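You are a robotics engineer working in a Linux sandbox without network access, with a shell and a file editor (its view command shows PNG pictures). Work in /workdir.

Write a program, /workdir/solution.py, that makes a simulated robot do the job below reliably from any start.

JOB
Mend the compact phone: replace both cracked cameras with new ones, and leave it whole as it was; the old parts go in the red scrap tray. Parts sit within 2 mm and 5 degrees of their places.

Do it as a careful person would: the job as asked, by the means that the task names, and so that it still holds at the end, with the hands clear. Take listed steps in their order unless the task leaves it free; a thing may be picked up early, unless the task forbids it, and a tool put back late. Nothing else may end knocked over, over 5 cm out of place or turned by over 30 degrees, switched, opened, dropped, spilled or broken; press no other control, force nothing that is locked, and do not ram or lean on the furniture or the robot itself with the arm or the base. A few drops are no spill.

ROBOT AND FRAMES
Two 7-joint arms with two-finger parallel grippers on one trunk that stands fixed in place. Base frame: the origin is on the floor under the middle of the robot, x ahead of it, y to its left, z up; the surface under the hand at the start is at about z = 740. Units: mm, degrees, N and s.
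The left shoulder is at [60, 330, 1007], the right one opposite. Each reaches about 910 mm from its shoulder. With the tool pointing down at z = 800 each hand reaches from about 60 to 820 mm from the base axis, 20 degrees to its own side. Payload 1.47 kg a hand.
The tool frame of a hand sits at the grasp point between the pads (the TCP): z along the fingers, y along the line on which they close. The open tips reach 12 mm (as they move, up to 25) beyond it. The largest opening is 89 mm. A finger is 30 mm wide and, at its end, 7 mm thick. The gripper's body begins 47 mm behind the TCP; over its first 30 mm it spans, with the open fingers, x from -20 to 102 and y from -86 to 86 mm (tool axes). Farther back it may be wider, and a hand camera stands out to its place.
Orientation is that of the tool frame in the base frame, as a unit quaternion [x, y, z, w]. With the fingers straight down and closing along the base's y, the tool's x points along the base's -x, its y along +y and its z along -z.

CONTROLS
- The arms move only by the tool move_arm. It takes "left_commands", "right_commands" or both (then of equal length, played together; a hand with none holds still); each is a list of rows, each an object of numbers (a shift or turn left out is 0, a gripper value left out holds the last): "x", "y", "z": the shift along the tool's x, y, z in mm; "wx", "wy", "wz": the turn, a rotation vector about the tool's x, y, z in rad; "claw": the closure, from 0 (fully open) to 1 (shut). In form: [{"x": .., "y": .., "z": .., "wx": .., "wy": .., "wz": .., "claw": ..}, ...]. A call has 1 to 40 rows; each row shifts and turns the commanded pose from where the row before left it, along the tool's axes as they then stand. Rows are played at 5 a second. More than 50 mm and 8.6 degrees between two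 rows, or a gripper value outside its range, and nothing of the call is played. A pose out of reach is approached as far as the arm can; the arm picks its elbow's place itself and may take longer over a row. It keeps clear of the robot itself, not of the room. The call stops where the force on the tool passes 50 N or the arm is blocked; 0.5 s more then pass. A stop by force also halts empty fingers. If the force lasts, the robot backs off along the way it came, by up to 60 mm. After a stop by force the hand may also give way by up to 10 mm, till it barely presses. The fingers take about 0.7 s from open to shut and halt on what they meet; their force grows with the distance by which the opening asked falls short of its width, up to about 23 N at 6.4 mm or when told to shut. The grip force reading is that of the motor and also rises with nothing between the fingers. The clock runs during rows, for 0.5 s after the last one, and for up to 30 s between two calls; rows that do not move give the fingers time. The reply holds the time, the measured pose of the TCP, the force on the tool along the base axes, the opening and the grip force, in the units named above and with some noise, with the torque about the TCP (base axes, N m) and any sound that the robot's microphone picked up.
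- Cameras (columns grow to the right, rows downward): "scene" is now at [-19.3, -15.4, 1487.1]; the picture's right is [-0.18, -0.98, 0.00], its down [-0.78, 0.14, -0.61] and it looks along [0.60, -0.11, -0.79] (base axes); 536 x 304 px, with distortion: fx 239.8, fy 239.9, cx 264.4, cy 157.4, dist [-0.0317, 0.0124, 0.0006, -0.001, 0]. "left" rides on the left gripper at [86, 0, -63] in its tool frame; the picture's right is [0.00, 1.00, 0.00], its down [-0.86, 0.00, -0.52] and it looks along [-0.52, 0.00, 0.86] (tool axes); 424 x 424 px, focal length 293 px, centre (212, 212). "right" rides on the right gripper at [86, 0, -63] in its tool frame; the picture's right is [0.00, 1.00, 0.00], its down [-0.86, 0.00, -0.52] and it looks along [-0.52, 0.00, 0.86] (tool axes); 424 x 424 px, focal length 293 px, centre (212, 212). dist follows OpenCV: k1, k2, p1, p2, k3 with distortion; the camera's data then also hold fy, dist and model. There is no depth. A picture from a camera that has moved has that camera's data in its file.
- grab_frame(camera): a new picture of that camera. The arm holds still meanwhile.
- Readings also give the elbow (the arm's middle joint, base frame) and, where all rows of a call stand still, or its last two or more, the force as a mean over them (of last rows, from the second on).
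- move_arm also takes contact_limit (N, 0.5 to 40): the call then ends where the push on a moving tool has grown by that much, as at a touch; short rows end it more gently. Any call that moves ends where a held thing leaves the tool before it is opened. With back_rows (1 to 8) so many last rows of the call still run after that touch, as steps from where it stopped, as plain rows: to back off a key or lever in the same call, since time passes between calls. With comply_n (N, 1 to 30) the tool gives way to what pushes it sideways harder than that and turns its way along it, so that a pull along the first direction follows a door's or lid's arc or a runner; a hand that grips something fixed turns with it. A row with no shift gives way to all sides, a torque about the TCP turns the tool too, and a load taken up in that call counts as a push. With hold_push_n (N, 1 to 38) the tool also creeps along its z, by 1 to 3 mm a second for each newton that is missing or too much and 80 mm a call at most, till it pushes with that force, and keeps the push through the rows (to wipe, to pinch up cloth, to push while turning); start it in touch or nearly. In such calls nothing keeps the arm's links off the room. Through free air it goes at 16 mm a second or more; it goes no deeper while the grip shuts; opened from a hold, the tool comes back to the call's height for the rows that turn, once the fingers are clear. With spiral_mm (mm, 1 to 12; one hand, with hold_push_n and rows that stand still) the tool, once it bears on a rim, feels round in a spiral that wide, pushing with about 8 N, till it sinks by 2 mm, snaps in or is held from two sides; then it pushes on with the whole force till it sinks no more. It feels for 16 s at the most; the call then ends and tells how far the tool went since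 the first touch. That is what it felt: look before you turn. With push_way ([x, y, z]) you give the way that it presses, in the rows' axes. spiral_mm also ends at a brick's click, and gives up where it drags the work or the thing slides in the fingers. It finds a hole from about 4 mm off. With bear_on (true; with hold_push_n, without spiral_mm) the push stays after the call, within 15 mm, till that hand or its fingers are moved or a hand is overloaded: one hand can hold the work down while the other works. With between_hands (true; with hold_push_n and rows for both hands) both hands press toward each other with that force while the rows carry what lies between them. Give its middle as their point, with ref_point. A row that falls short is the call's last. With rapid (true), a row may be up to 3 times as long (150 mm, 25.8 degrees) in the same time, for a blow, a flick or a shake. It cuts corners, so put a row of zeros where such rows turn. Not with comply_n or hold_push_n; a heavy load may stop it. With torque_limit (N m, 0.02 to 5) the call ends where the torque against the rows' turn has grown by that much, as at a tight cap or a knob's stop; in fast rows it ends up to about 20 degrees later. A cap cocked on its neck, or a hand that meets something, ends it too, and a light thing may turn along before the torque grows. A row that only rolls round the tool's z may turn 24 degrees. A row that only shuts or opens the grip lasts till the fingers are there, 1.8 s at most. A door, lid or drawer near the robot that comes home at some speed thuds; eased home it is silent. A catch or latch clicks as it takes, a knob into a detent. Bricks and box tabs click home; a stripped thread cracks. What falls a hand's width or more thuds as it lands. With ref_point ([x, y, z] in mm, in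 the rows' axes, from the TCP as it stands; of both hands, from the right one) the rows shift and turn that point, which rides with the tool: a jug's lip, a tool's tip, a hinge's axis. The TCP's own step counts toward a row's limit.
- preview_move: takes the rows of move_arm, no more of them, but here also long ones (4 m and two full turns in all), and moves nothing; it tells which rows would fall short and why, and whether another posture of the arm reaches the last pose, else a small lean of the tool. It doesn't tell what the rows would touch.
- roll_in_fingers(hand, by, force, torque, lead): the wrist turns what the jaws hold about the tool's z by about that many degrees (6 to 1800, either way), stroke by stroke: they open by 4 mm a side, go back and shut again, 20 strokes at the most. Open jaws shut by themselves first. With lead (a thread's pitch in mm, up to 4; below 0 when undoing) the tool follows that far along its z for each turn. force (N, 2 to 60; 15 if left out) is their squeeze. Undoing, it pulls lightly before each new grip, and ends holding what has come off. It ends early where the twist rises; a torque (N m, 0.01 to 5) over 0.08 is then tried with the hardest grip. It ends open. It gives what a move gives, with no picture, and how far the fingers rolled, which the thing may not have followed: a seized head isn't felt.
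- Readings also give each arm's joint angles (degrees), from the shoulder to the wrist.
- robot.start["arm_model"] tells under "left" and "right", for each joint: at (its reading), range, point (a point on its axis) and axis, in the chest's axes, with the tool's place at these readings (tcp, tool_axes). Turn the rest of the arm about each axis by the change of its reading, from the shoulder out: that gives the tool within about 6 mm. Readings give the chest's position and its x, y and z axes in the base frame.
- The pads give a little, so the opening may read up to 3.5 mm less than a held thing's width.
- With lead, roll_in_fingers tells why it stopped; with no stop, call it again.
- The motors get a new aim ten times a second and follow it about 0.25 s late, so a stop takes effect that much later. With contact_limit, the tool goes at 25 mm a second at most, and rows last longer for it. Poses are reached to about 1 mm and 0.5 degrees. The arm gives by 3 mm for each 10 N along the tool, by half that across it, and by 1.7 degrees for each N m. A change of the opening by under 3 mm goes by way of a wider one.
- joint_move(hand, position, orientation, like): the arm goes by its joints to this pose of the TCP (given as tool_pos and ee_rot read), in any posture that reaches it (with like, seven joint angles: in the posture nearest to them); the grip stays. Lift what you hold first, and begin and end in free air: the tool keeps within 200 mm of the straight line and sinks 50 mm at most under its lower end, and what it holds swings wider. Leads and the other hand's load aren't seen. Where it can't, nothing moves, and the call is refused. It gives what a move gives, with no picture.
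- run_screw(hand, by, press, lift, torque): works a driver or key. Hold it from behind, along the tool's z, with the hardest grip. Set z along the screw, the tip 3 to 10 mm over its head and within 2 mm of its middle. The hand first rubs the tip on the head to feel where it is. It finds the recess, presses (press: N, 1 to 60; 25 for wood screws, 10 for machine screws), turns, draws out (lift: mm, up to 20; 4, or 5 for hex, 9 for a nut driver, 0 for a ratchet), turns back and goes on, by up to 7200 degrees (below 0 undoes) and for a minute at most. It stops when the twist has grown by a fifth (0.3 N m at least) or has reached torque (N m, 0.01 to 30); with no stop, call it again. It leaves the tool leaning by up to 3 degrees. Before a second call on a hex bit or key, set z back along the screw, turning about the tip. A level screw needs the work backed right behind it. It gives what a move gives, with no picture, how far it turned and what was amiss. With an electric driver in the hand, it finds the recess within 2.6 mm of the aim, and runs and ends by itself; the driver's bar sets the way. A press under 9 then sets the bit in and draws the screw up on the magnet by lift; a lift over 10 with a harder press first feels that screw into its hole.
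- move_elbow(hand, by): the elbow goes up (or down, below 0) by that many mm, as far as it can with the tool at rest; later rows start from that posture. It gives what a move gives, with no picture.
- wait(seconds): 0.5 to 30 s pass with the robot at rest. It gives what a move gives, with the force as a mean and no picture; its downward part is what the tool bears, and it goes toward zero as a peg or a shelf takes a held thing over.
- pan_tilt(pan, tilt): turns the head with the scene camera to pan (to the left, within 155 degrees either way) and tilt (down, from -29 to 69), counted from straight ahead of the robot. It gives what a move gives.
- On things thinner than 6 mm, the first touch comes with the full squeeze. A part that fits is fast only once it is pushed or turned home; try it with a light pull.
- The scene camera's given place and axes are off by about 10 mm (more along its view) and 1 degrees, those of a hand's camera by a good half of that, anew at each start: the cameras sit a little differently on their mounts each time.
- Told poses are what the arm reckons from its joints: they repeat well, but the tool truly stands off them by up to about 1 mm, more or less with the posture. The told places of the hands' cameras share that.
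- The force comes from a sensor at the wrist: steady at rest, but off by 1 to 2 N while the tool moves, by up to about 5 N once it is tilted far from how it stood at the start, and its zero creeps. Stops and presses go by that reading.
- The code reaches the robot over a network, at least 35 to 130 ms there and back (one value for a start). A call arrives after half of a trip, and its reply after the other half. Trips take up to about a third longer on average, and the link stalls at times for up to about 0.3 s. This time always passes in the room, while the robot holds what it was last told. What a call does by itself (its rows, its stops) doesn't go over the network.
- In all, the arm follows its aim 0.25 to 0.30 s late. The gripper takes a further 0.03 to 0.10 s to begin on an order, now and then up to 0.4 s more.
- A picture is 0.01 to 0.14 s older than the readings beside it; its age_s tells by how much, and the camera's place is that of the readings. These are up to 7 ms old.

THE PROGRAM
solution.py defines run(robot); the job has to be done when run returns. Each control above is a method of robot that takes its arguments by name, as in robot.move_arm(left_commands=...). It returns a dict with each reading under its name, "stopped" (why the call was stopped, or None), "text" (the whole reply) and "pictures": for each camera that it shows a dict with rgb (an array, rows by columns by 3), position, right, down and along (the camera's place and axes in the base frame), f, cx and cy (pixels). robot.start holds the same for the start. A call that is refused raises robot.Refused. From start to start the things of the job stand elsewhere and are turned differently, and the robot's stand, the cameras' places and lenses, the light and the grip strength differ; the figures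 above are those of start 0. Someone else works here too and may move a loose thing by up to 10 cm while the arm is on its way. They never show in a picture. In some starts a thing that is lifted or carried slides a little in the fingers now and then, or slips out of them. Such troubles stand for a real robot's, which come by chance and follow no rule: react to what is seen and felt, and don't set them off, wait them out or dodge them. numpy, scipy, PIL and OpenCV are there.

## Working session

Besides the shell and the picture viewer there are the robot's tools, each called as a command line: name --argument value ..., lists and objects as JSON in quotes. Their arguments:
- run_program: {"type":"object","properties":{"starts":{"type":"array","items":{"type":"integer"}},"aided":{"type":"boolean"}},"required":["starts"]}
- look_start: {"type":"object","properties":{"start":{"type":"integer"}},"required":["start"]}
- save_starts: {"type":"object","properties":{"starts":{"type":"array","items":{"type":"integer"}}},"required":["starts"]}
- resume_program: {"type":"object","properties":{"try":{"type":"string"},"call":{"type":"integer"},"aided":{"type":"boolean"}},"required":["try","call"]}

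Start 0 reads:
clock: 0.0
left_tool_pos: [381.3, 87.8, 1067.4]
left_ee_rot: [0.001, 1.0, 0.0, -0.001]
left_wrist_force: [0.0, 0.0, 0.0]
left_wrist_torque: [0.0, 0.0, 0.0]
left_finger_gap: 88.9
left_finger_force: 0.1
left_joint angles: [49.5, -15.1, -10.8, 115.8, -2.8, 79.1, -140.5]
left_elbow: [50.0, 357.1, 1303.1]
right_tool_pos: [371.8, -275.8, 1095.4]
right_ee_rot: [0.001, 1.0, 0.0, 0.001]
right_wrist_force: [0.0, 0.0, 0.0]
right_wrist_torque: [0.0, 0.0, 0.0]
right_finger_gap: 88.9
right_finger_force: 0.0
right_joint angles: [73.0, -46.4, -39.1, 122.6, -27.4, 95.8, -139.2]
right_elbow: [38.0, -516.0, 1239.0]
chest position: [0.1, -0.0, 1006.9]
chest axes: [[1.0, -0.0002, 0.0], [0.0002, 1.0, 0.0], [0.0, 0.0, 1.0]]
head pan, tilt: [-10.5, 52.3]
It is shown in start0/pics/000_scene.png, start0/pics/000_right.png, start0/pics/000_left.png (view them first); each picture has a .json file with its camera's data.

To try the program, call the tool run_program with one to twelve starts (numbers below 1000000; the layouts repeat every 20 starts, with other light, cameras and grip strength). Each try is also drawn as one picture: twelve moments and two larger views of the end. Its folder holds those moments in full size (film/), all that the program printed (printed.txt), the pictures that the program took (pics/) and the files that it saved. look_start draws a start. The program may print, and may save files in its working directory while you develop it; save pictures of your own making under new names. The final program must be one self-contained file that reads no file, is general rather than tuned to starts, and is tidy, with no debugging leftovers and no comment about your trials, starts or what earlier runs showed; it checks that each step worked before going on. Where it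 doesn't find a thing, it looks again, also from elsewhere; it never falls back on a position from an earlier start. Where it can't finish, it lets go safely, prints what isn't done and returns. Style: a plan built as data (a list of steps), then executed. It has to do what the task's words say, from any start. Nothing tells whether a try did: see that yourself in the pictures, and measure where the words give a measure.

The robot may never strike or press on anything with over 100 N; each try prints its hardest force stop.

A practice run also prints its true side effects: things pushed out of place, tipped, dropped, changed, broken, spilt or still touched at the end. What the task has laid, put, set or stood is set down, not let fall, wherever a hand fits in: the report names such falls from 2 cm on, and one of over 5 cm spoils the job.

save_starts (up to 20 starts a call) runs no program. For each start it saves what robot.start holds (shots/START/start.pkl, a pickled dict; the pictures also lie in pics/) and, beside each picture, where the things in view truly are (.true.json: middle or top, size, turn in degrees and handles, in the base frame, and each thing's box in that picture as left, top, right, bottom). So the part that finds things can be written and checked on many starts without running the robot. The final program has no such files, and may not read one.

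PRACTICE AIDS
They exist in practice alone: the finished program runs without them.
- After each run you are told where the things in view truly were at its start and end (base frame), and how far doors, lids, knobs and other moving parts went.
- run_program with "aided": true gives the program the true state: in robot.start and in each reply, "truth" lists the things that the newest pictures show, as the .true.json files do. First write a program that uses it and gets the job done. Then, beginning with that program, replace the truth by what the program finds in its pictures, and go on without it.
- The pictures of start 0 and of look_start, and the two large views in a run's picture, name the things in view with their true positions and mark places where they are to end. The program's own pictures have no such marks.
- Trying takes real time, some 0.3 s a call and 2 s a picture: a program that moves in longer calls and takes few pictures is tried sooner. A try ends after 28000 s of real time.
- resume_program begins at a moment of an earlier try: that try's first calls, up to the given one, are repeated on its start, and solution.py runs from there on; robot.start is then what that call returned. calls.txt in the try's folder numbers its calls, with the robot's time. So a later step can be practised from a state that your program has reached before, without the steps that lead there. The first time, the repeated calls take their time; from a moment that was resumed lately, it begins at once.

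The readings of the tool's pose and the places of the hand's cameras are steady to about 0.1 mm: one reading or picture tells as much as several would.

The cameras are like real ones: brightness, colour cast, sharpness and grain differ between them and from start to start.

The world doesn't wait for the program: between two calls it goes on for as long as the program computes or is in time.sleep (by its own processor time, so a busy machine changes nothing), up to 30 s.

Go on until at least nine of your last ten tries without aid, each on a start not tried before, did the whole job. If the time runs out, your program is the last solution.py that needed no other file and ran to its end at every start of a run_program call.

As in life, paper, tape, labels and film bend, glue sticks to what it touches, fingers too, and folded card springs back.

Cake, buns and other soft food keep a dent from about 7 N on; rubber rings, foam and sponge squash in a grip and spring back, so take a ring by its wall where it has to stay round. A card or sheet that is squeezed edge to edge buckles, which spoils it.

```bash
cd /workdir; ls -laR . | head -50; cat start0/pics/*.json; nproc; free -g; python3 -c "import cv2, numpy, scipy; print(cv2.__version__, numpy.__version__, scipy.__version__)"
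```

```text
.:
total 16
drwxr-xr-x  4 agent agent 4096 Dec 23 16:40 .
drwxr-xr-x 22 root  root  4096 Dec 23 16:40 ..
drwxr-xr-x  2 agent agent 4096 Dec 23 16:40 pics
drwxr-xr-x  3 agent agent 4096 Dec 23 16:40 start0

./pics:
total 8
drwxr-xr-x 2 agent agent 4096 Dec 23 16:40 .
drwxr-xr-x 4 agent agent 4096 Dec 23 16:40 ..

./start0:
total 12
drwxr-xr-x 3 agent agent 4096 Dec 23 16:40 .
drwxr-xr-x 4 agent agent 4096 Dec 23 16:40 ..
drwxr-xr-x 2 agent agent 4096 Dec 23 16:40 pics

./start0/pics:
total 684
drwxr-xr-x 2 agent agent   4096 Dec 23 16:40 .
drwxr-xr-x 3 agent agent   4096 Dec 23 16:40 ..
-rw-r--r-- 1 agent agent    194 Jan  1  1970 000_left.json
-rw-r--r-- 1 agent agent 245136 Jan  1  1970 000_left.png
-rw-r--r-- 1 agent agent    192 Jan  1  1970 000_right.json
-rw-r--r-- 1 agent agent 224211 Jan  1  1970 000_right.png
-rw-r--r-- 1 agent agent    272 Jan  1  1970 000_scene.json
-rw-r--r-- 1 agent agent 208099 Jan  1  1970 000_scene.png
{"position": [295.6, 87.6, 1130.7], "right": [0.0017, 1.0, -0.0004], "down": [0.8567, -0.0014, 0.5158], "along": [0.5158, -0.0012, -0.8567], "f": 293.4, "cx": 212.0, "cy": 212.0, "age_s": 0.039}{"position": [284.5, -275.5, 1157.6], "right": [0.0026, 1.0, -0.001], "down": [0.8553, -0.0017, 0.518], "along": [0.518, -0.0022, -0.8553], "f": 293.4, "cx": 212.0, "cy": 212.0, "age_s": 0.02}{"position": [-19.3, -15.4, 1487.1], "right": [-0.183, -0.9831, 0.0], "down": [-0.7776, 0.1448, -0.6119], "along": [0.6015, -0.112, -0.791], "f": 239.8, "cx": 264.4, "cy": 157.4, "fy": 239.9, "dist": [-0.0317, 0.0124, 0.0006, -0.001, 0], "model": "radial", "age_s": 0.051}2
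               total        used        free      shared  buff/cache   available
Mem:               3           0           3           0           0           3
Swap:              0           0           0
4.12.0 2.3.5 1.16.1
```

View /workdir/start0/pics/000_scene.png

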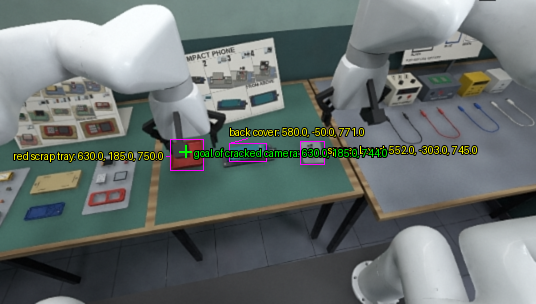

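View /workdir/start0/pics/000_right.png

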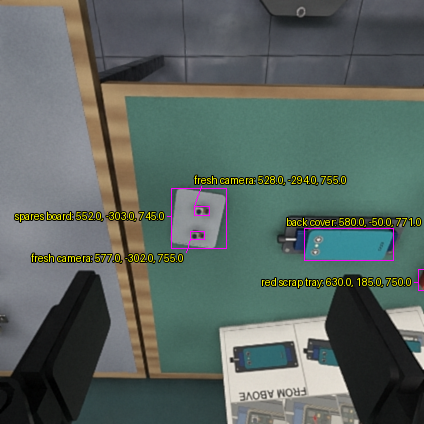

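View /workdir/start0/pics/000_left.png

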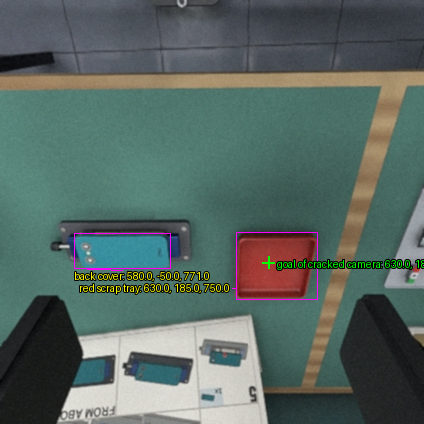

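save_starts --starts '[0,1,2,3,4,5,6,7,8,9,10,11,12,13,14,15,16,17,18,19]'

```text
shots/0: start.pkl, pics/000_scene.true.json, pics/000_right.true.json, pics/000_left.true.json
shots/1: start.pkl, pics/000_scene.true.json, pics/000_right.true.json, pics/000_left.true.json
shots/2: start.pkl, pics/000_scene.true.json, pics/000_right.true.json, pics/000_left.true.json
shots/3: start.pkl, pics/000_scene.true.json, pics/000_right.true.json, pics/000_left.true.json
shots/4: start.pkl, pics/000_scene.true.json, pics/000_right.true.json, pics/000_left.true.json
shots/5: start.pkl, pics/000_scene.true.json, pics/000_right.true.json, pics/000_left.true.json
shots/6: start.pkl, pics/000_scene.true.json, pics/000_right.true.json, pics/000_left.true.json
shots/7: start.pkl, pics/000_scene.true.json, pics/000_right.true.json, pics/000_left.true.json
shots/8: start.pkl, pics/000_scene.true.json, pics/000_right.true.json, pics/000_left.true.json
shots/9: start.pkl, pics/000_scene.true.json, pics/000_right.true.json, pics/000_left.true.json
shots/10: start.pkl, pics/000_scene.true.json, pics/000_right.true.json, pics/000_left.true.json
shots/11: start.pkl, pics/000_scene.true.json, pics/000_right.true.json, pics/000_left.true.json
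shots/12: start.pkl, pics/000_scene.true.json, pics/000_right.true.json, pics/000_left.true.json
shots/13: start.pkl, pics/000_scene.true.json, pics/000_right.true.json, pics/000_left.true.json
shots/14: start.pkl, pics/000_scene.true.json, pics/000_right.true.json, pics/000_left.true.json
shots/15: start.pkl, pics/000_scene.true.json, pics/000_right.true.json, pics/000_left.true.json
shots/16: start.pkl, pics/000_scene.true.json, pics/000_right.true.json, pics/000_left.true.json
shots/17: start.pkl, pics/000_scene.true.json, pics/000_right.true.json, pics/000_left.true.json
shots/18: start.pkl, pics/000_scene.true.json, pics/000_right.true.json, pics/000_left.true.json
shots/19: start.pkl, pics/000_scene.true.json, pics/000_right.true.json, pics/000_left.true.json
```

look_start --start 1

```text
clock: 0.0
left_tool_pos: [524.0, 97.4, 1016.6]
left_ee_rot: [0.0, 1.0, 0.0, 0.0]
left_wrist_force: [0.0, 0.0, 0.0]
left_wrist_torque: [0.0, 0.0, 0.0]
left_finger_gap: 88.7
left_finger_force: 0.1
left_joint angles: [4.7, 8.7, 23.8, 99.0, -3.7, 73.0, -150.7]
left_elbow: [150.0, 300.9, 1288.9]
right_tool_pos: [461.8, -313.5, 1017.3]
right_ee_rot: [0.0, 1.0, 0.0, 0.0]
right_wrist_force: [0.0, 0.0, 0.0]
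right_wrist_torque: [0.0, 0.0, 0.0]
right_finger_gap: 88.7
right_finger_force: 0.1
right_joint angles: [69.1, -28.9, -55.5, 122.6, -24.3, 76.2, -156.5]
right_elbow: [59.0, -453.9, 1278.1]
chest position: [0.1, 0.1, 1007.2]
chest axes: [[1.0, -0.0002, 0.0], [0.0002, 1.0, 0.0], [0.0, 0.0, 1.0]]
head pan, tilt: [-10.8, 48.1]
pictures: runs/002_start1/pics/000_scene.png, runs/002_start1/pics/000_right.png, runs/002_start1/pics/000_left.png
```

```bash
cd /workdir; cat shots/0/pics/*.true.json; echo; python3 -c "
import pickle
d=pickle.load(open('shots/0/start.pkl','rb'))
for k,v in d.items():
    if k=='pictures':
        for c,p in v.items(): print(c,{kk:(vv if kk!='rgb' else vv.shape) for kk,vv in p.items()})
    else: print(k,repr(v))
"
```

```text
{"time_s": 0.0, "things": [{"name": "fresh camera", "centre": [528.0, -294.0, 755.0], "size": [22.0, 13.0, 9.0], "yaw": -99.0, "tilt": 0, "foot_top_z": [751.0, 760.0]}, {"name": "fresh camera", "centre": [577.0, -302.0, 755.0], "size": [22.0, 13.0, 9.0], "yaw": -99.0, "tilt": 0, "foot_top_z": [751.0, 760.0]}, {"name": "back cover", "centre": [580.0, -50.0, 771.0], "size": [136.0, 60.0, 9.0], "yaw": -90.0, "tilt": 0, "foot_top_z": [766.0, 775.0], "box": [74, 233, 170, 268]}, {"name": "mend scrap", "top": [630.0, 185.0, 744.0], "size": [114.0, 124.0], "yaw": -90.0}, {"name": "spares board", "centre": [552.0, -303.0, 745.0], "size": [80.0, 110.0, 11.0], "yaw": -99.0, "tilt": 0, "foot_top_z": [740.0, 751.0]}, {"name": "red scrap tray", "centre": [630.0, 185.0, 750.0], "size": [120.0, 130.0, 20.0], "yaw": -90.0, "tilt": 0, "foot_top_z": [740.0, 760.0], "box": [236, 232, 317, 299]}]}{"time_s": 0.0, "things": [{"name": "fresh camera", "centre": [528.0, -294.0, 755.0], "size": [22.0, 13.0, 9.0], "yaw": -99.0, "tilt": 0, "foot_top_z":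 [751.0, 760.0], "box": [194, 206, 209, 215]}, {"name": "fresh camera", "centre": [577.0, -302.0, 755.0], "size": [22.0, 13.0, 9.0], "yaw": -99.0, "tilt": 0, "foot_top_z": [751.0, 760.0], "box": [190, 231, 204, 239]}, {"name": "back cover", "centre": [580.0, -50.0, 771.0], "size": [136.0, 60.0, 9.0], "yaw": -90.0, "tilt": 0, "foot_top_z": [766.0, 775.0], "box": [304, 228, 393, 260]}, {"name": "mend scrap", "top": [630.0, 185.0, 744.0], "size": [114.0, 124.0], "yaw": -90.0}, {"name": "spares board", "centre": [552.0, -303.0, 745.0], "size": [80.0, 110.0, 11.0], "yaw": -99.0, "tilt": 0, "foot_top_z": [740.0, 751.0], "box": [171, 188, 226, 248]}, {"name": "red scrap tray", "centre": [630.0, 185.0, 750.0], "size": [120.0, 130.0, 20.0], "yaw": -90.0, "tilt": 0, "foot_top_z": [740.0, 760.0], "box": [418, 269, 424, 290]}]}{"time_s": 0.0, "things": [{"name": "fresh camera", "centre": [528.0, -294.0, 755.0], "size": [22.0, 13.0, 9.0], "yaw": -99.0, "tilt": 0, "foot_top_z": [751.0, 760.0]}, {"name": "fresh camera", "centre": [577.0, -302.0, 755.0], "size": [22.0, 13.0, 9.0], "yaw": -99.0, "tilt": 0, "foot_top_z": [751.0, 760.0]}, {"name": "back cover", "centre": [580.0, -50.0, 771.0], "size": [136.0, 60.0, 9.0], "yaw": -90.0, "tilt": 0, "foot_top_z": [766.0, 775.0], "box": [229, 143, 266, 161]}, {"name": "mend scrap", "top": [630.0, 185.0, 744.0], "size": [114.0, 124.0], "yaw": -90.0}, {"name": "spares board", "centre": [552.0, -303.0, 745.0], "size": [80.0, 110.0, 11.0], "yaw": -99.0, "tilt": 0, "foot_top_z": [740.0, 751.0], "box": [300, 141, 324, 164]}, {"name": "red scrap tray", "centre": [630.0, 185.0, 750.0], "size": [120.0, 130.0, 20.0], "yaw": -90.0, "tilt": 0, "foot_top_z": [740.0, 760.0], "box": [170, 139, 203, 170]}]}
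stopped None
text 'clock: 0.0\nleft_tool_pos: [381.3, 87.8, 1067.4]\nleft_ee_rot: [0.001, 1.0, 0.0, -0.001]\nleft_wrist_force: [0.0, 0.0, 0.0]\nleft_wrist_torque: [0.0, 0.0, 0.0]\nleft_finger_gap: 88.9\nleft_finger_force: 0.1\nleft_joint angles: [49.5, -15.1, -10.8, 115.8, -2.8, 79.1, -140.5]\nleft_elbow: [50.0, 357.1, 1303.1]\nright_tool_pos: [371.8, -275.8, 1095.4]\nright_ee_rot: [0.001, 1.0, 0.0, 0.001]\nright_wrist_force: [0.0, 0.0, 0.0]\nright_wrist_torque: [0.0, 0.0, 0.0]\nright_finger_gap: 88.9\nright_finger_force: 0.0\nright_joint angles: [73.0, -46.4, -39.1, 122.6, -27.4, 95.8, -139.2]\nright_elbow: [38.0, -516.0, 1239.0]\nchest position: [0.1, -0.0, 1006.9]\nchest axes: [[1.0, -0.0002, 0.0], [0.0002, 1.0, 0.0], [0.0, 0.0, 1.0]]\nhead pan, tilt: [-10.5, 52.3]'
clock 0.0
left_tool_pos [381.3, 87.8, 1067.4]
left_ee_rot [0.001, 1.0, 0.0, -0.001]
left_wrist_force [0.0, 0.0, 0.0]
left_wrist_torque [0.0, 0.0, 0.0]
left_finger_gap 88.9
left_finger_force 0.1
left_joint angles [49.5, -15.1, -10.8, 115.8, -2.8, 79.1, -140.5]
left_elbow [50.0, 357.1, 1303.1]
right_tool_pos [371.8, -275.8, 1095.4]
right_ee_rot [0.001, 1.0, 0.0, 0.001]
right_wrist_force [0.0, 0.0, 0.0]
right_wrist_torque [0.0, 0.0, 0.0]
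right_finger_gap 88.9
right_finger_force 0.0
right_joint angles [73.0, -46.4, -39.1, 122.6, -27.4, 95.8, -139.2]
right_elbow [38.0, -516.0, 1239.0]
chest position [0.1, -0.0, 1006.9]
chest axes [[1.0, -0.0002, 0.0], [0.0002, 1.0, 0.0], [0.0, 0.0, 1.0]]
head pan, tilt [-10.5, 52.3]
scene {'position': array([ -19.3,  -15.4, 1487.1]), 'right': array([-0.183 , -0.9831,  0.    ]), 'down': array([-0.7776,  0.1448, -0.6119]), 'along': array([ 0.6015, -0.112 , -0.791 ]), 'f': 239.8, 'cx': 264.4, 'cy': 157.4, 'fy': 239.9, 'dist': array([-0.0317,  0.0124,  0.0006, -0.001 ,  0.    ]), 'model': 'radial', 'age_s': 0.051, 'rgb': (304, 536, 3)}
right {'position': array([ 284.5, -275.5, 1157.6]), 'right': array([ 0.0026,  1.    , -0.001 ]), 'down': array([ 0.8553, -0.0017,  0.518 ]), 'along': array([ 0.518 , -0.0022, -0.8553]), 'f': 293.4, 'cx': 212.0, 'cy': 212.0, 'age_s': 0.02, 'rgb': (424, 424, 3)}
left {'position': array([ 295.6,   87.6, 1130.7]), 'right': array([ 1.7e-03,  1.0e+00, -4.0e-04]), 'down': array([ 0.8567, -0.0014,  0.5158]), 'along': array([ 0.5158, -0.0012, -0.8567]), 'f': 293.4, 'cx': 212.0, 'cy': 212.0, 'age_s': 0.039, 'rgb': (424, 424, 3)}
arm_model {'left': {'at': [49.46, -15.15, -10.8, 115.84, -2.82, 79.14, -140.49], 'range': [[-175.0, 175.0], [-116.0, 118.0], [-175.0, 175.0], [-3.0, 181.0], [-175.0, 175.0], [-95.0, 178.0], [-175.0, 175.0]], 'point': [[60.0, 330.0, 0.0], [60.0, 330.0, 0.0], [10.2, 388.2, 282.8], [50.1, 356.7, 296.3], [323.1, 136.2, 307.3], [323.1, 136.2, 307.3], [381.5, 87.8, 210.2]], 'axis': [[0.0, 0.0, -1.0], [0.7599, 0.65, 0.0], [0.1698, -0.1986, -0.9653], [0.6289, 0.776, -0.049], [-0.7569, 0.6254, 0.1897], [0.6369, 0.771, -0.0006], [0.0014, -0.0004, 1.0]], 'slides': [False, False, False, False, False, False, False], 'tcp': [381.3, 87.9, 60.4],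 'tool_axes': [[-1.0, 0.0009, 0.0014], [0.0009, 1.0, 0.0004], [-0.0014, 0.0004, -1.0]]}, 'right': {'at': [72.99, -46.4, -39.11, 122.6, -27.39, 95.82, -139.23], 'range': [[-175.0, 175.0], [-116.0, 118.0], [-175.0, 175.0], [-3.0, 181.0], [-175.0, 175.0], [-95.0, 178.0], [-175.0, 175.0]], 'point': [[60.0, -330.0, 0.0], [60.0, -330.0, 0.0], [-2.1, -532.9, 202.1], [37.8, -515.7, 231.6], [314.0, -325.1, 334.9], [314.0, -325.1, 334.9], [371.7, -275.6, 238.0]], 'axis': [[0.0, 0.0, 1.0], [-0.9563, 0.2925, 0.0], [-0.2118, -0.6925, 0.6896], [-0.6147, 0.643, 0.4568], [0.7542, 0.6487, 0.1018], [-0.652, 0.7582, -0.001], [0.001, -0.0005, -1.0]], 'slides': [False, False, False, False, False, False, False], 'tcp': [371.9, -275.7, 88.2], 'tool_axes': [[-1.0, 0.0014, -0.001], [0.0014, 1.0, -0.0005], [0.001, -0.0005, -1.0]]}}
```

```bash
cd /workdir; python3 -c "
import json,glob
for s in range(20):
    seen={}
    for c in ['scene','left','right']:
        t=json.load(open(f'shots/{s}/pics/000_{c}.true.json'))
        if s==0 and c=='scene': print(type(t))
        L=t if isinstance(t,list) else t.get('things',t)
        for o in L:
            seen[(o['name'],str(o.get('middle',o.get('top'))))]=o
    print(s,[(k[0],k[1],o.get('turn')) for k,o in seen.items()])
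"
python3 -c "
from PIL import Image
for c,(w,h) in dict(scene=(536,304),left=(424,424),right=(424,424)).items():
    M=Image.new('RGB',(w*4,h*5))
    for s in range(20):
        M.paste(Image.open(f'shots/{s}/pics/000_{c}.png'),((s%4)*w,(s//4)*h))
    M.save(f'pics/all_{c}.png')
"
```

```text
<class 'dict'>
0 [('fresh camera', 'None', None), ('back cover', 'None', None), ('mend scrap', '[630.0, 185.0, 744.0]', None), ('spares board', 'None', None), ('red scrap tray', 'None', None)]
1 [('fresh camera', 'None', None), ('back cover', 'None', None), ('cracked camera', 'None', None), ('mend scrap', '[680.0, 135.0, 744.0]', None), ('red scrap tray', 'None', None), ('spares board', 'None', None), ('screen window', 'None', None), ('front cover', 'None', None), ('call keypad', 'None', None), ('fascia parts board', 'None', None), ('number keypad', 'None', None)]
2 [('fresh camera', 'None', None), ('back cover', 'None', None), ('mend scrap', '[730.0, 185.0, 744.0]', None), ('spares board', 'None', None)]
3 [('fresh camera', 'None', None), ('back cover', 'None', None), ('mend scrap', '[730.0, 285.0, 744.0]', None), ('spares board', 'None', None), ('red scrap tray', 'None', None)]
4 [('fresh camera', 'None', None), ('back cover', 'None', None), ('cracked camera', 'None', None), ('mend scrap', '[680.0, 185.0, 744.0]', None), ('spares board', 'None', None), ('compact phone leaflet', 'None', None), ('red scrap tray', 'None', None)]
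5 [('fresh camera', 'None', None), ('back cover', 'None', None), ('mend scrap', '[730.0, 185.0, 744.0]', None), ('spares board', 'None', None), ('red scrap tray', 'None', None), ('front cover', 'None', None), ('screen window', 'None', None)]
6 [('fresh camera', 'None', None), ('back cover', 'None', None), ('mend scrap', '[730.0, 185.0, 744.0]', None), ('red scrap tray', 'None', None), ('spares board', 'None', None), ('front cover', 'None', None), ('screen window', 'None', None)]
7 [('fresh camera', 'None', None), ('back cover', 'None', None), ('mend scrap', '[730.0, 85.0, 744.0]', None), ('red scrap tray', 'None', None), ('front cover', 'None', None), ('spares board', 'None', None), ('screen window', 'None', None)]
8 [('fresh camera', 'None', None), ('back cover', 'None', None), ('mend scrap', '[730.0, 185.0, 744.0]', None), ('spares board', 'None', None), ('red scrap tray', 'None', None)]
9 [('fresh camera', 'None', None), ('back cover', 'None', None), ('mend scrap', '[730.0, 185.0, 744.0]', None), ('spares board', 'None', None)]
10 [('fresh camera', 'None', None), ('back cover', 'None', None), ('mend scrap', '[730.0, 235.0, 744.0]', None), ('spares board', 'None', None)]
11 [('fresh camera', 'None', None), ('back cover', 'None', None), ('mend scrap', '[680.0, 185.0, 744.0]', None), ('spares board', 'None', None), ('red scrap tray', 'None', None)]
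12 [('fresh camera', 'None', None), ('back cover', 'None', None), ('cracked camera', 'None', None), ('mend scrap', '[630.0, 135.0, 744.0]', None), ('red scrap tray', 'None', None), ('spares board', 'None', None), ('screen window', 'None', None), ('front cover', 'None', None), ('fascia parts board', 'None', None)]
13 [('fresh camera', 'None', None), ('back cover', 'None', None), ('cracked camera', 'None', None), ('mend scrap', '[630.0, 185.0, 744.0]', None), ('red scrap tray', 'None', None), ('spares board', 'None', None), ('screen window', 'None', None), ('front cover', 'None', None), ('call keypad', 'None', None), ('fascia parts board', 'None', None), ('number keypad', 'None', None)]
14 [('fresh camera', 'None', None), ('back cover', 'None', None), ('mend scrap', '[630.0, 85.0, 744.0]', None), ('red scrap tray', 'None', None), ('spares board', 'None', None)]
15 [('fresh camera', 'None', None), ('back cover', 'None', None), ('mend scrap', '[680.0, 85.0, 744.0]', None), ('spares board', 'None', None), ('red scrap tray', 'None', None), ('front cover', 'None', None), ('screen window', 'None', None), ('fascia parts board', 'None', None), ('call keypad', 'None', None), ('number keypad', 'None', None)]
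16 [('fresh camera', 'None', None), ('back cover', 'None', None), ('mend scrap', '[730.0, 185.0, 744.0]', None), ('spares board', 'None', None), ('red scrap tray', 'None', None), ('front cover', 'None', None), ('screen window', 'None', None)]
17 [('fresh camera', 'None', None), ('back cover', 'None', None), ('cracked camera', 'None', None), ('mend scrap', '[730.0, 185.0, 744.0]', None), ('spares board', 'None', None), ('red scrap tray', 'None', None), ('front cover', 'None', None), ('screen window', 'None', None)]
18 [('fresh camera', 'None', None), ('back cover', 'None', None), ('mend scrap', '[630.0, 185.0, 744.0]', None), ('spares board', 'None', None), ('red scrap tray', 'None', None)]
19 [('fresh camera', 'None', None), ('back cover', 'None', None), ('mend scrap', '[680.0, 135.0, 744.0]', None), ('red scrap tray', 'None', None), ('spares board', 'None', None)]
```

```bash
cd /workdir; python3 -c "
import json,glob
for s in range(20):
    seen={}
    for c in ['scene','left','right']:
        t=json.load(open(f'shots/{s}/pics/000_{c}.true.json'))
        for o in t['things']:
            if 'centre' in o and o['name'] in ('fresh camera','back cover','cracked camera','spares board','red scrap tray','compact phone leaflet'): seen[(o['name'],str(o.get('centre')))]=o
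    print(s)
    for k,o in sorted(seen.items()): print('   ',k[0],k[1],o['size'],o['yaw'],o['foot_top_z'])
"

```

```text
0
    back cover [580.0, -50.0, 771.0] [136.0, 60.0, 9.0] -90.0 [766.0, 775.0]
    fresh camera [528.0, -294.0, 755.0] [22.0, 13.0, 9.0] -99.0 [751.0, 760.0]
    fresh camera [577.0, -302.0, 755.0] [22.0, 13.0, 9.0] -99.0 [751.0, 760.0]
    red scrap tray [630.0, 185.0, 750.0] [120.0, 130.0, 20.0] -90.0 [740.0, 760.0]
    spares board [552.0, -303.0, 745.0] [80.0, 110.0, 11.0] -99.0 [740.0, 751.0]
1
    back cover [630.0, -100.0, 771.0] [136.0, 60.0, 9.0] -90.0 [766.0, 775.0]
    cracked camera [643.0, -147.0, 771.0] [22.0, 13.0, 9.0] -90.0 [766.0, 775.0]
    fresh camera [618.0, -360.0, 755.0] [22.0, 13.0, 9.0] -57.0 [751.0, 760.0]
    fresh camera [660.0, -333.0, 755.0] [22.0, 13.0, 9.0] -57.0 [751.0, 760.0]
    red scrap tray [680.0, 135.0, 750.0] [120.0, 130.0, 20.0] -90.0 [740.0, 760.0]
    spares board [641.0, -350.0, 745.0] [80.0, 110.0, 11.0] -57.0 [740.0, 751.0]
2
    back cover [680.0, -50.0, 771.0] [136.0, 60.0, 9.0] -90.0 [766.0, 775.0]
    fresh camera [522.0, -247.0, 755.0] [22.0, 13.0, 9.0] -80.0 [751.0, 760.0]
    fresh camera [572.0, -238.0, 755.0] [22.0, 13.0, 9.0] -80.0 [751.0, 760.0]
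    spares board [548.0, -247.0, 745.0] [80.0, 110.0, 11.0] -80.0 [740.0, 751.0]
3
    back cover [680.0, 50.0, 771.0] [136.0, 60.0, 9.0] -90.0 [766.0, 775.0]
    fresh camera [527.0, -85.0, 755.0] [22.0, 13.0, 9.0] -84.0 [751.0, 760.0]
    fresh camera [577.0, -80.0, 755.0] [22.0, 13.0, 9.0] -84.0 [751.0, 760.0]
    red scrap tray [730.0, 285.0, 750.0] [120.0, 130.0, 20.0] -90.0 [740.0, 760.0]
    spares board [553.0, -87.0, 745.0] [80.0, 110.0, 11.0] -84.0 [740.0, 751.0]
4
    back cover [630.0, -50.0, 771.0] [136.0, 60.0, 9.0] -90.0 [766.0, 775.0]
    compact phone leaflet [882.0, -130.0, 873.0] [420.0, 193.0, 265.0] -78.0 [740.0, 1005.0]
    cracked camera [617.0, -97.0, 771.0] [22.0, 13.0, 9.0] -90.0 [766.0, 775.0]
    cracked camera [643.0, -97.0, 771.0] [22.0, 13.0, 9.0] -90.0 [766.0, 775.0]
    fresh camera [599.0, -277.0, 755.0] [22.0, 13.0, 9.0] -124.0 [751.0, 760.0]
    fresh camera [640.0, -305.0, 755.0] [22.0, 13.0, 9.0] -124.0 [751.0, 760.0]
    red scrap tray [680.0, 185.0, 750.0] [120.0, 130.0, 20.0] -90.0 [740.0, 760.0]
    spares board [617.0, -295.0, 745.0] [80.0, 110.0, 11.0] -124.0 [740.0, 751.0]
5
    back cover [680.0, -50.0, 771.0] [136.0, 60.0, 9.0] -90.0 [766.0, 775.0]
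    fresh camera [528.0, -224.0, 755.0] [22.0, 13.0, 9.0] -100.0 [751.0, 760.0]
    fresh camera [577.0, -233.0, 755.0] [22.0, 13.0, 9.0] -100.0 [751.0, 760.0]
    red scrap tray [730.0, 185.0, 750.0] [120.0, 130.0, 20.0] -90.0 [740.0, 760.0]
    spares board [552.0, -233.0, 745.0] [80.0, 110.0, 11.0] -100.0 [740.0, 751.0]
6
    back cover [680.0, -50.0, 771.0] [136.0, 60.0, 9.0] -90.0 [766.0, 775.0]
    fresh camera [519.0, -143.0, 755.0] [22.0, 13.0, 9.0] -80.0 [751.0, 760.0]
    fresh camera [568.0, -135.0, 755.0] [22.0, 13.0, 9.0] -80.0 [751.0, 760.0]
    red scrap tray [730.0, 185.0, 750.0] [120.0, 130.0, 20.0] -90.0 [740.0, 760.0]
    spares board [544.0, -144.0, 745.0] [80.0, 110.0, 11.0] -80.0 [740.0, 751.0]
7
    back cover [680.0, -150.0, 771.0] [136.0, 60.0, 9.0] -90.0 [766.0, 775.0]
    fresh camera [633.0, -324.0, 755.0] [22.0, 13.0, 9.0] -111.0 [751.0, 760.0]
    fresh camera [679.0, -343.0, 755.0] [22.0, 13.0, 9.0] -111.0 [751.0, 760.0]
    red scrap tray [730.0, 85.0, 750.0] [120.0, 130.0, 20.0] -90.0 [740.0, 760.0]
    spares board [654.0, -338.0, 745.0] [80.0, 110.0, 11.0] -111.0 [740.0, 751.0]
8
    back cover [680.0, -50.0, 771.0] [136.0, 60.0, 9.0] -90.0 [766.0, 775.0]
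    fresh camera [656.0, -227.0, 755.0] [22.0, 13.0, 9.0] -119.0 [751.0, 760.0]
    fresh camera [699.0, -251.0, 755.0] [22.0, 13.0, 9.0] -119.0 [751.0, 760.0]
    red scrap tray [730.0, 185.0, 750.0] [120.0, 130.0, 20.0] -90.0 [740.0, 760.0]
    spares board [675.0, -243.0, 745.0] [80.0, 110.0, 11.0] -119.0 [740.0, 751.0]
9
    back cover [680.0, -50.0, 771.0] [136.0, 60.0, 9.0] -90.0 [766.0, 775.0]
    fresh camera [518.0, -273.0, 755.0] [22.0, 13.0, 9.0] -59.0 [751.0, 760.0]
    fresh camera [561.0, -248.0, 755.0] [22.0, 13.0, 9.0] -59.0 [751.0, 760.0]
    spares board [541.0, -265.0, 745.0] [80.0, 110.0, 11.0] -59.0 [740.0, 751.0]
10
    back cover [680.0, 0.0, 771.0] [136.0, 60.0, 9.0] -90.0 [766.0, 775.0]
    fresh camera [574.0, -154.0, 755.0] [22.0, 13.0, 9.0] -67.0 [751.0, 760.0]
    fresh camera [620.0, -134.0, 755.0] [22.0, 13.0, 9.0] -67.0 [751.0, 760.0]
    spares board [599.0, -148.0, 745.0] [80.0, 110.0, 11.0] -67.0 [740.0, 751.0]
11
    back cover [630.0, -50.0, 771.0] [136.0, 60.0, 9.0] -90.0 [766.0, 775.0]
    fresh camera [544.0, -304.0, 755.0] [22.0, 13.0, 9.0] -74.0 [751.0, 760.0]
    fresh camera [593.0, -290.0, 755.0] [22.0, 13.0, 9.0] -74.0 [751.0, 760.0]
    red scrap tray [680.0, 185.0, 750.0] [120.0, 130.0, 20.0] -90.0 [740.0, 760.0]
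    spares board [570.0, -302.0, 745.0] [80.0, 110.0, 11.0] -74.0 [740.0, 751.0]
12
    back cover [580.0, -100.0, 771.0] [136.0, 60.0, 9.0] -90.0 [766.0, 775.0]
    cracked camera [567.0, -147.0, 771.0] [22.0, 13.0, 9.0] -90.0 [766.0, 775.0]
    cracked camera [593.0, -147.0, 771.0] [22.0, 13.0, 9.0] -90.0 [766.0, 775.0]
    fresh camera [486.0, -322.0, 755.0] [22.0, 13.0, 9.0] -81.0 [751.0, 760.0]
    fresh camera [536.0, -315.0, 755.0] [22.0, 13.0, 9.0] -81.0 [751.0, 760.0]
    red scrap tray [630.0, 135.0, 750.0] [120.0, 130.0, 20.0] -90.0 [740.0, 760.0]
    spares board [512.0, -323.0, 745.0] [80.0, 110.0, 11.0] -81.0 [740.0, 751.0]
13
    back cover [580.0, -50.0, 771.0] [136.0, 60.0, 9.0] -90.0 [766.0, 775.0]
    cracked camera [567.0, -97.0, 771.0] [22.0, 13.0, 9.0] -90.0 [766.0, 775.0]
    cracked camera [593.0, -97.0, 771.0] [22.0, 13.0, 9.0] -90.0 [766.0, 775.0]
    fresh camera [461.0, -170.0, 755.0] [22.0, 13.0, 9.0] -57.0 [751.0, 760.0]
    fresh camera [503.0, -143.0, 755.0] [22.0, 13.0, 9.0] -57.0 [751.0, 760.0]
    red scrap tray [630.0, 185.0, 750.0] [120.0, 130.0, 20.0] -90.0 [740.0, 760.0]
    spares board [485.0, -161.0, 745.0] [80.0, 110.0, 11.0] -57.0 [740.0, 751.0]
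14
    back cover [580.0, -150.0, 771.0] [136.0, 60.0, 9.0] -90.0 [766.0, 775.0]
    fresh camera [611.0, -339.0, 755.0] [22.0, 13.0, 9.0] -83.0 [751.0, 760.0]
    fresh camera [660.0, -332.0, 755.0] [22.0, 13.0, 9.0] -83.0 [751.0, 760.0]
    red scrap tray [630.0, 85.0, 750.0] [120.0, 130.0, 20.0] -90.0 [740.0, 760.0]
    spares board [636.0, -340.0, 745.0] [80.0, 110.0, 11.0] -83.0 [740.0, 751.0]
15
    back cover [630.0, -150.0, 771.0] [136.0, 60.0, 9.0] -90.0 [766.0, 775.0]
    fresh camera [623.0, -371.0, 755.0] [22.0, 13.0, 9.0] -106.0 [751.0, 760.0]
    fresh camera [671.0, -385.0, 755.0] [22.0, 13.0, 9.0] -106.0 [751.0, 760.0]
    red scrap tray [680.0, 85.0, 750.0] [120.0, 130.0, 20.0] -90.0 [740.0, 760.0]
    spares board [646.0, -383.0, 745.0] [80.0, 110.0, 11.0] -106.0 [740.0, 751.0]
16
    back cover [680.0, -50.0, 771.0] [136.0, 60.0, 9.0] -90.0 [766.0, 775.0]
    fresh camera [604.0, -234.0, 755.0] [22.0, 13.0, 9.0] -73.0 [751.0, 760.0]
    fresh camera [652.0, -219.0, 755.0] [22.0, 13.0, 9.0] -73.0 [751.0, 760.0]
    red scrap tray [730.0, 185.0, 750.0] [120.0, 130.0, 20.0] -90.0 [740.0, 760.0]
    spares board [630.0, -231.0, 745.0] [80.0, 110.0, 11.0] -73.0 [740.0, 751.0]
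17
    back cover [680.0, -50.0, 771.0] [136.0, 60.0, 9.0] -90.0 [766.0, 775.0]
    cracked camera [667.0, -97.0, 771.0] [22.0, 13.0, 9.0] -90.0 [766.0, 775.0]
    cracked camera [693.0, -97.0, 771.0] [22.0, 13.0, 9.0] -90.0 [766.0, 775.0]
    fresh camera [569.0, -188.0, 755.0] [22.0, 13.0, 9.0] -59.0 [751.0, 760.0]
    fresh camera [612.0, -162.0, 755.0] [22.0, 13.0, 9.0] -59.0 [751.0, 760.0]
    red scrap tray [730.0, 185.0, 750.0] [120.0, 130.0, 20.0] -90.0 [740.0, 760.0]
    spares board [593.0, -179.0, 745.0] [80.0, 110.0, 11.0] -59.0 [740.0, 751.0]
18
    back cover [580.0, -50.0, 771.0] [136.0, 60.0, 9.0] -90.0 [766.0, 775.0]
    fresh camera [601.0, -201.0, 755.0] [22.0, 13.0, 9.0] -97.0 [751.0, 760.0]
    fresh camera [651.0, -207.0, 755.0] [22.0, 13.0, 9.0] -97.0 [751.0, 760.0]
    red scrap tray [630.0, 185.0, 750.0] [120.0, 130.0, 20.0] -90.0 [740.0, 760.0]
    spares board [625.0, -209.0, 745.0] [80.0, 110.0, 11.0] -97.0 [740.0, 751.0]
19
    back cover [630.0, -100.0, 771.0] [136.0, 60.0, 9.0] -90.0 [766.0, 775.0]
    fresh camera [593.0, -282.0, 755.0] [22.0, 13.0, 9.0] -57.0 [751.0, 760.0]
    fresh camera [635.0, -255.0, 755.0] [22.0, 13.0, 9.0] -57.0 [751.0, 760.0]
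    red scrap tray [680.0, 135.0, 750.0] [120.0, 130.0, 20.0] -90.0 [740.0, 760.0]
    spares board [617.0, -272.0, 745.0] [80.0, 110.0, 11.0] -57.0 [740.0, 751.0]
```

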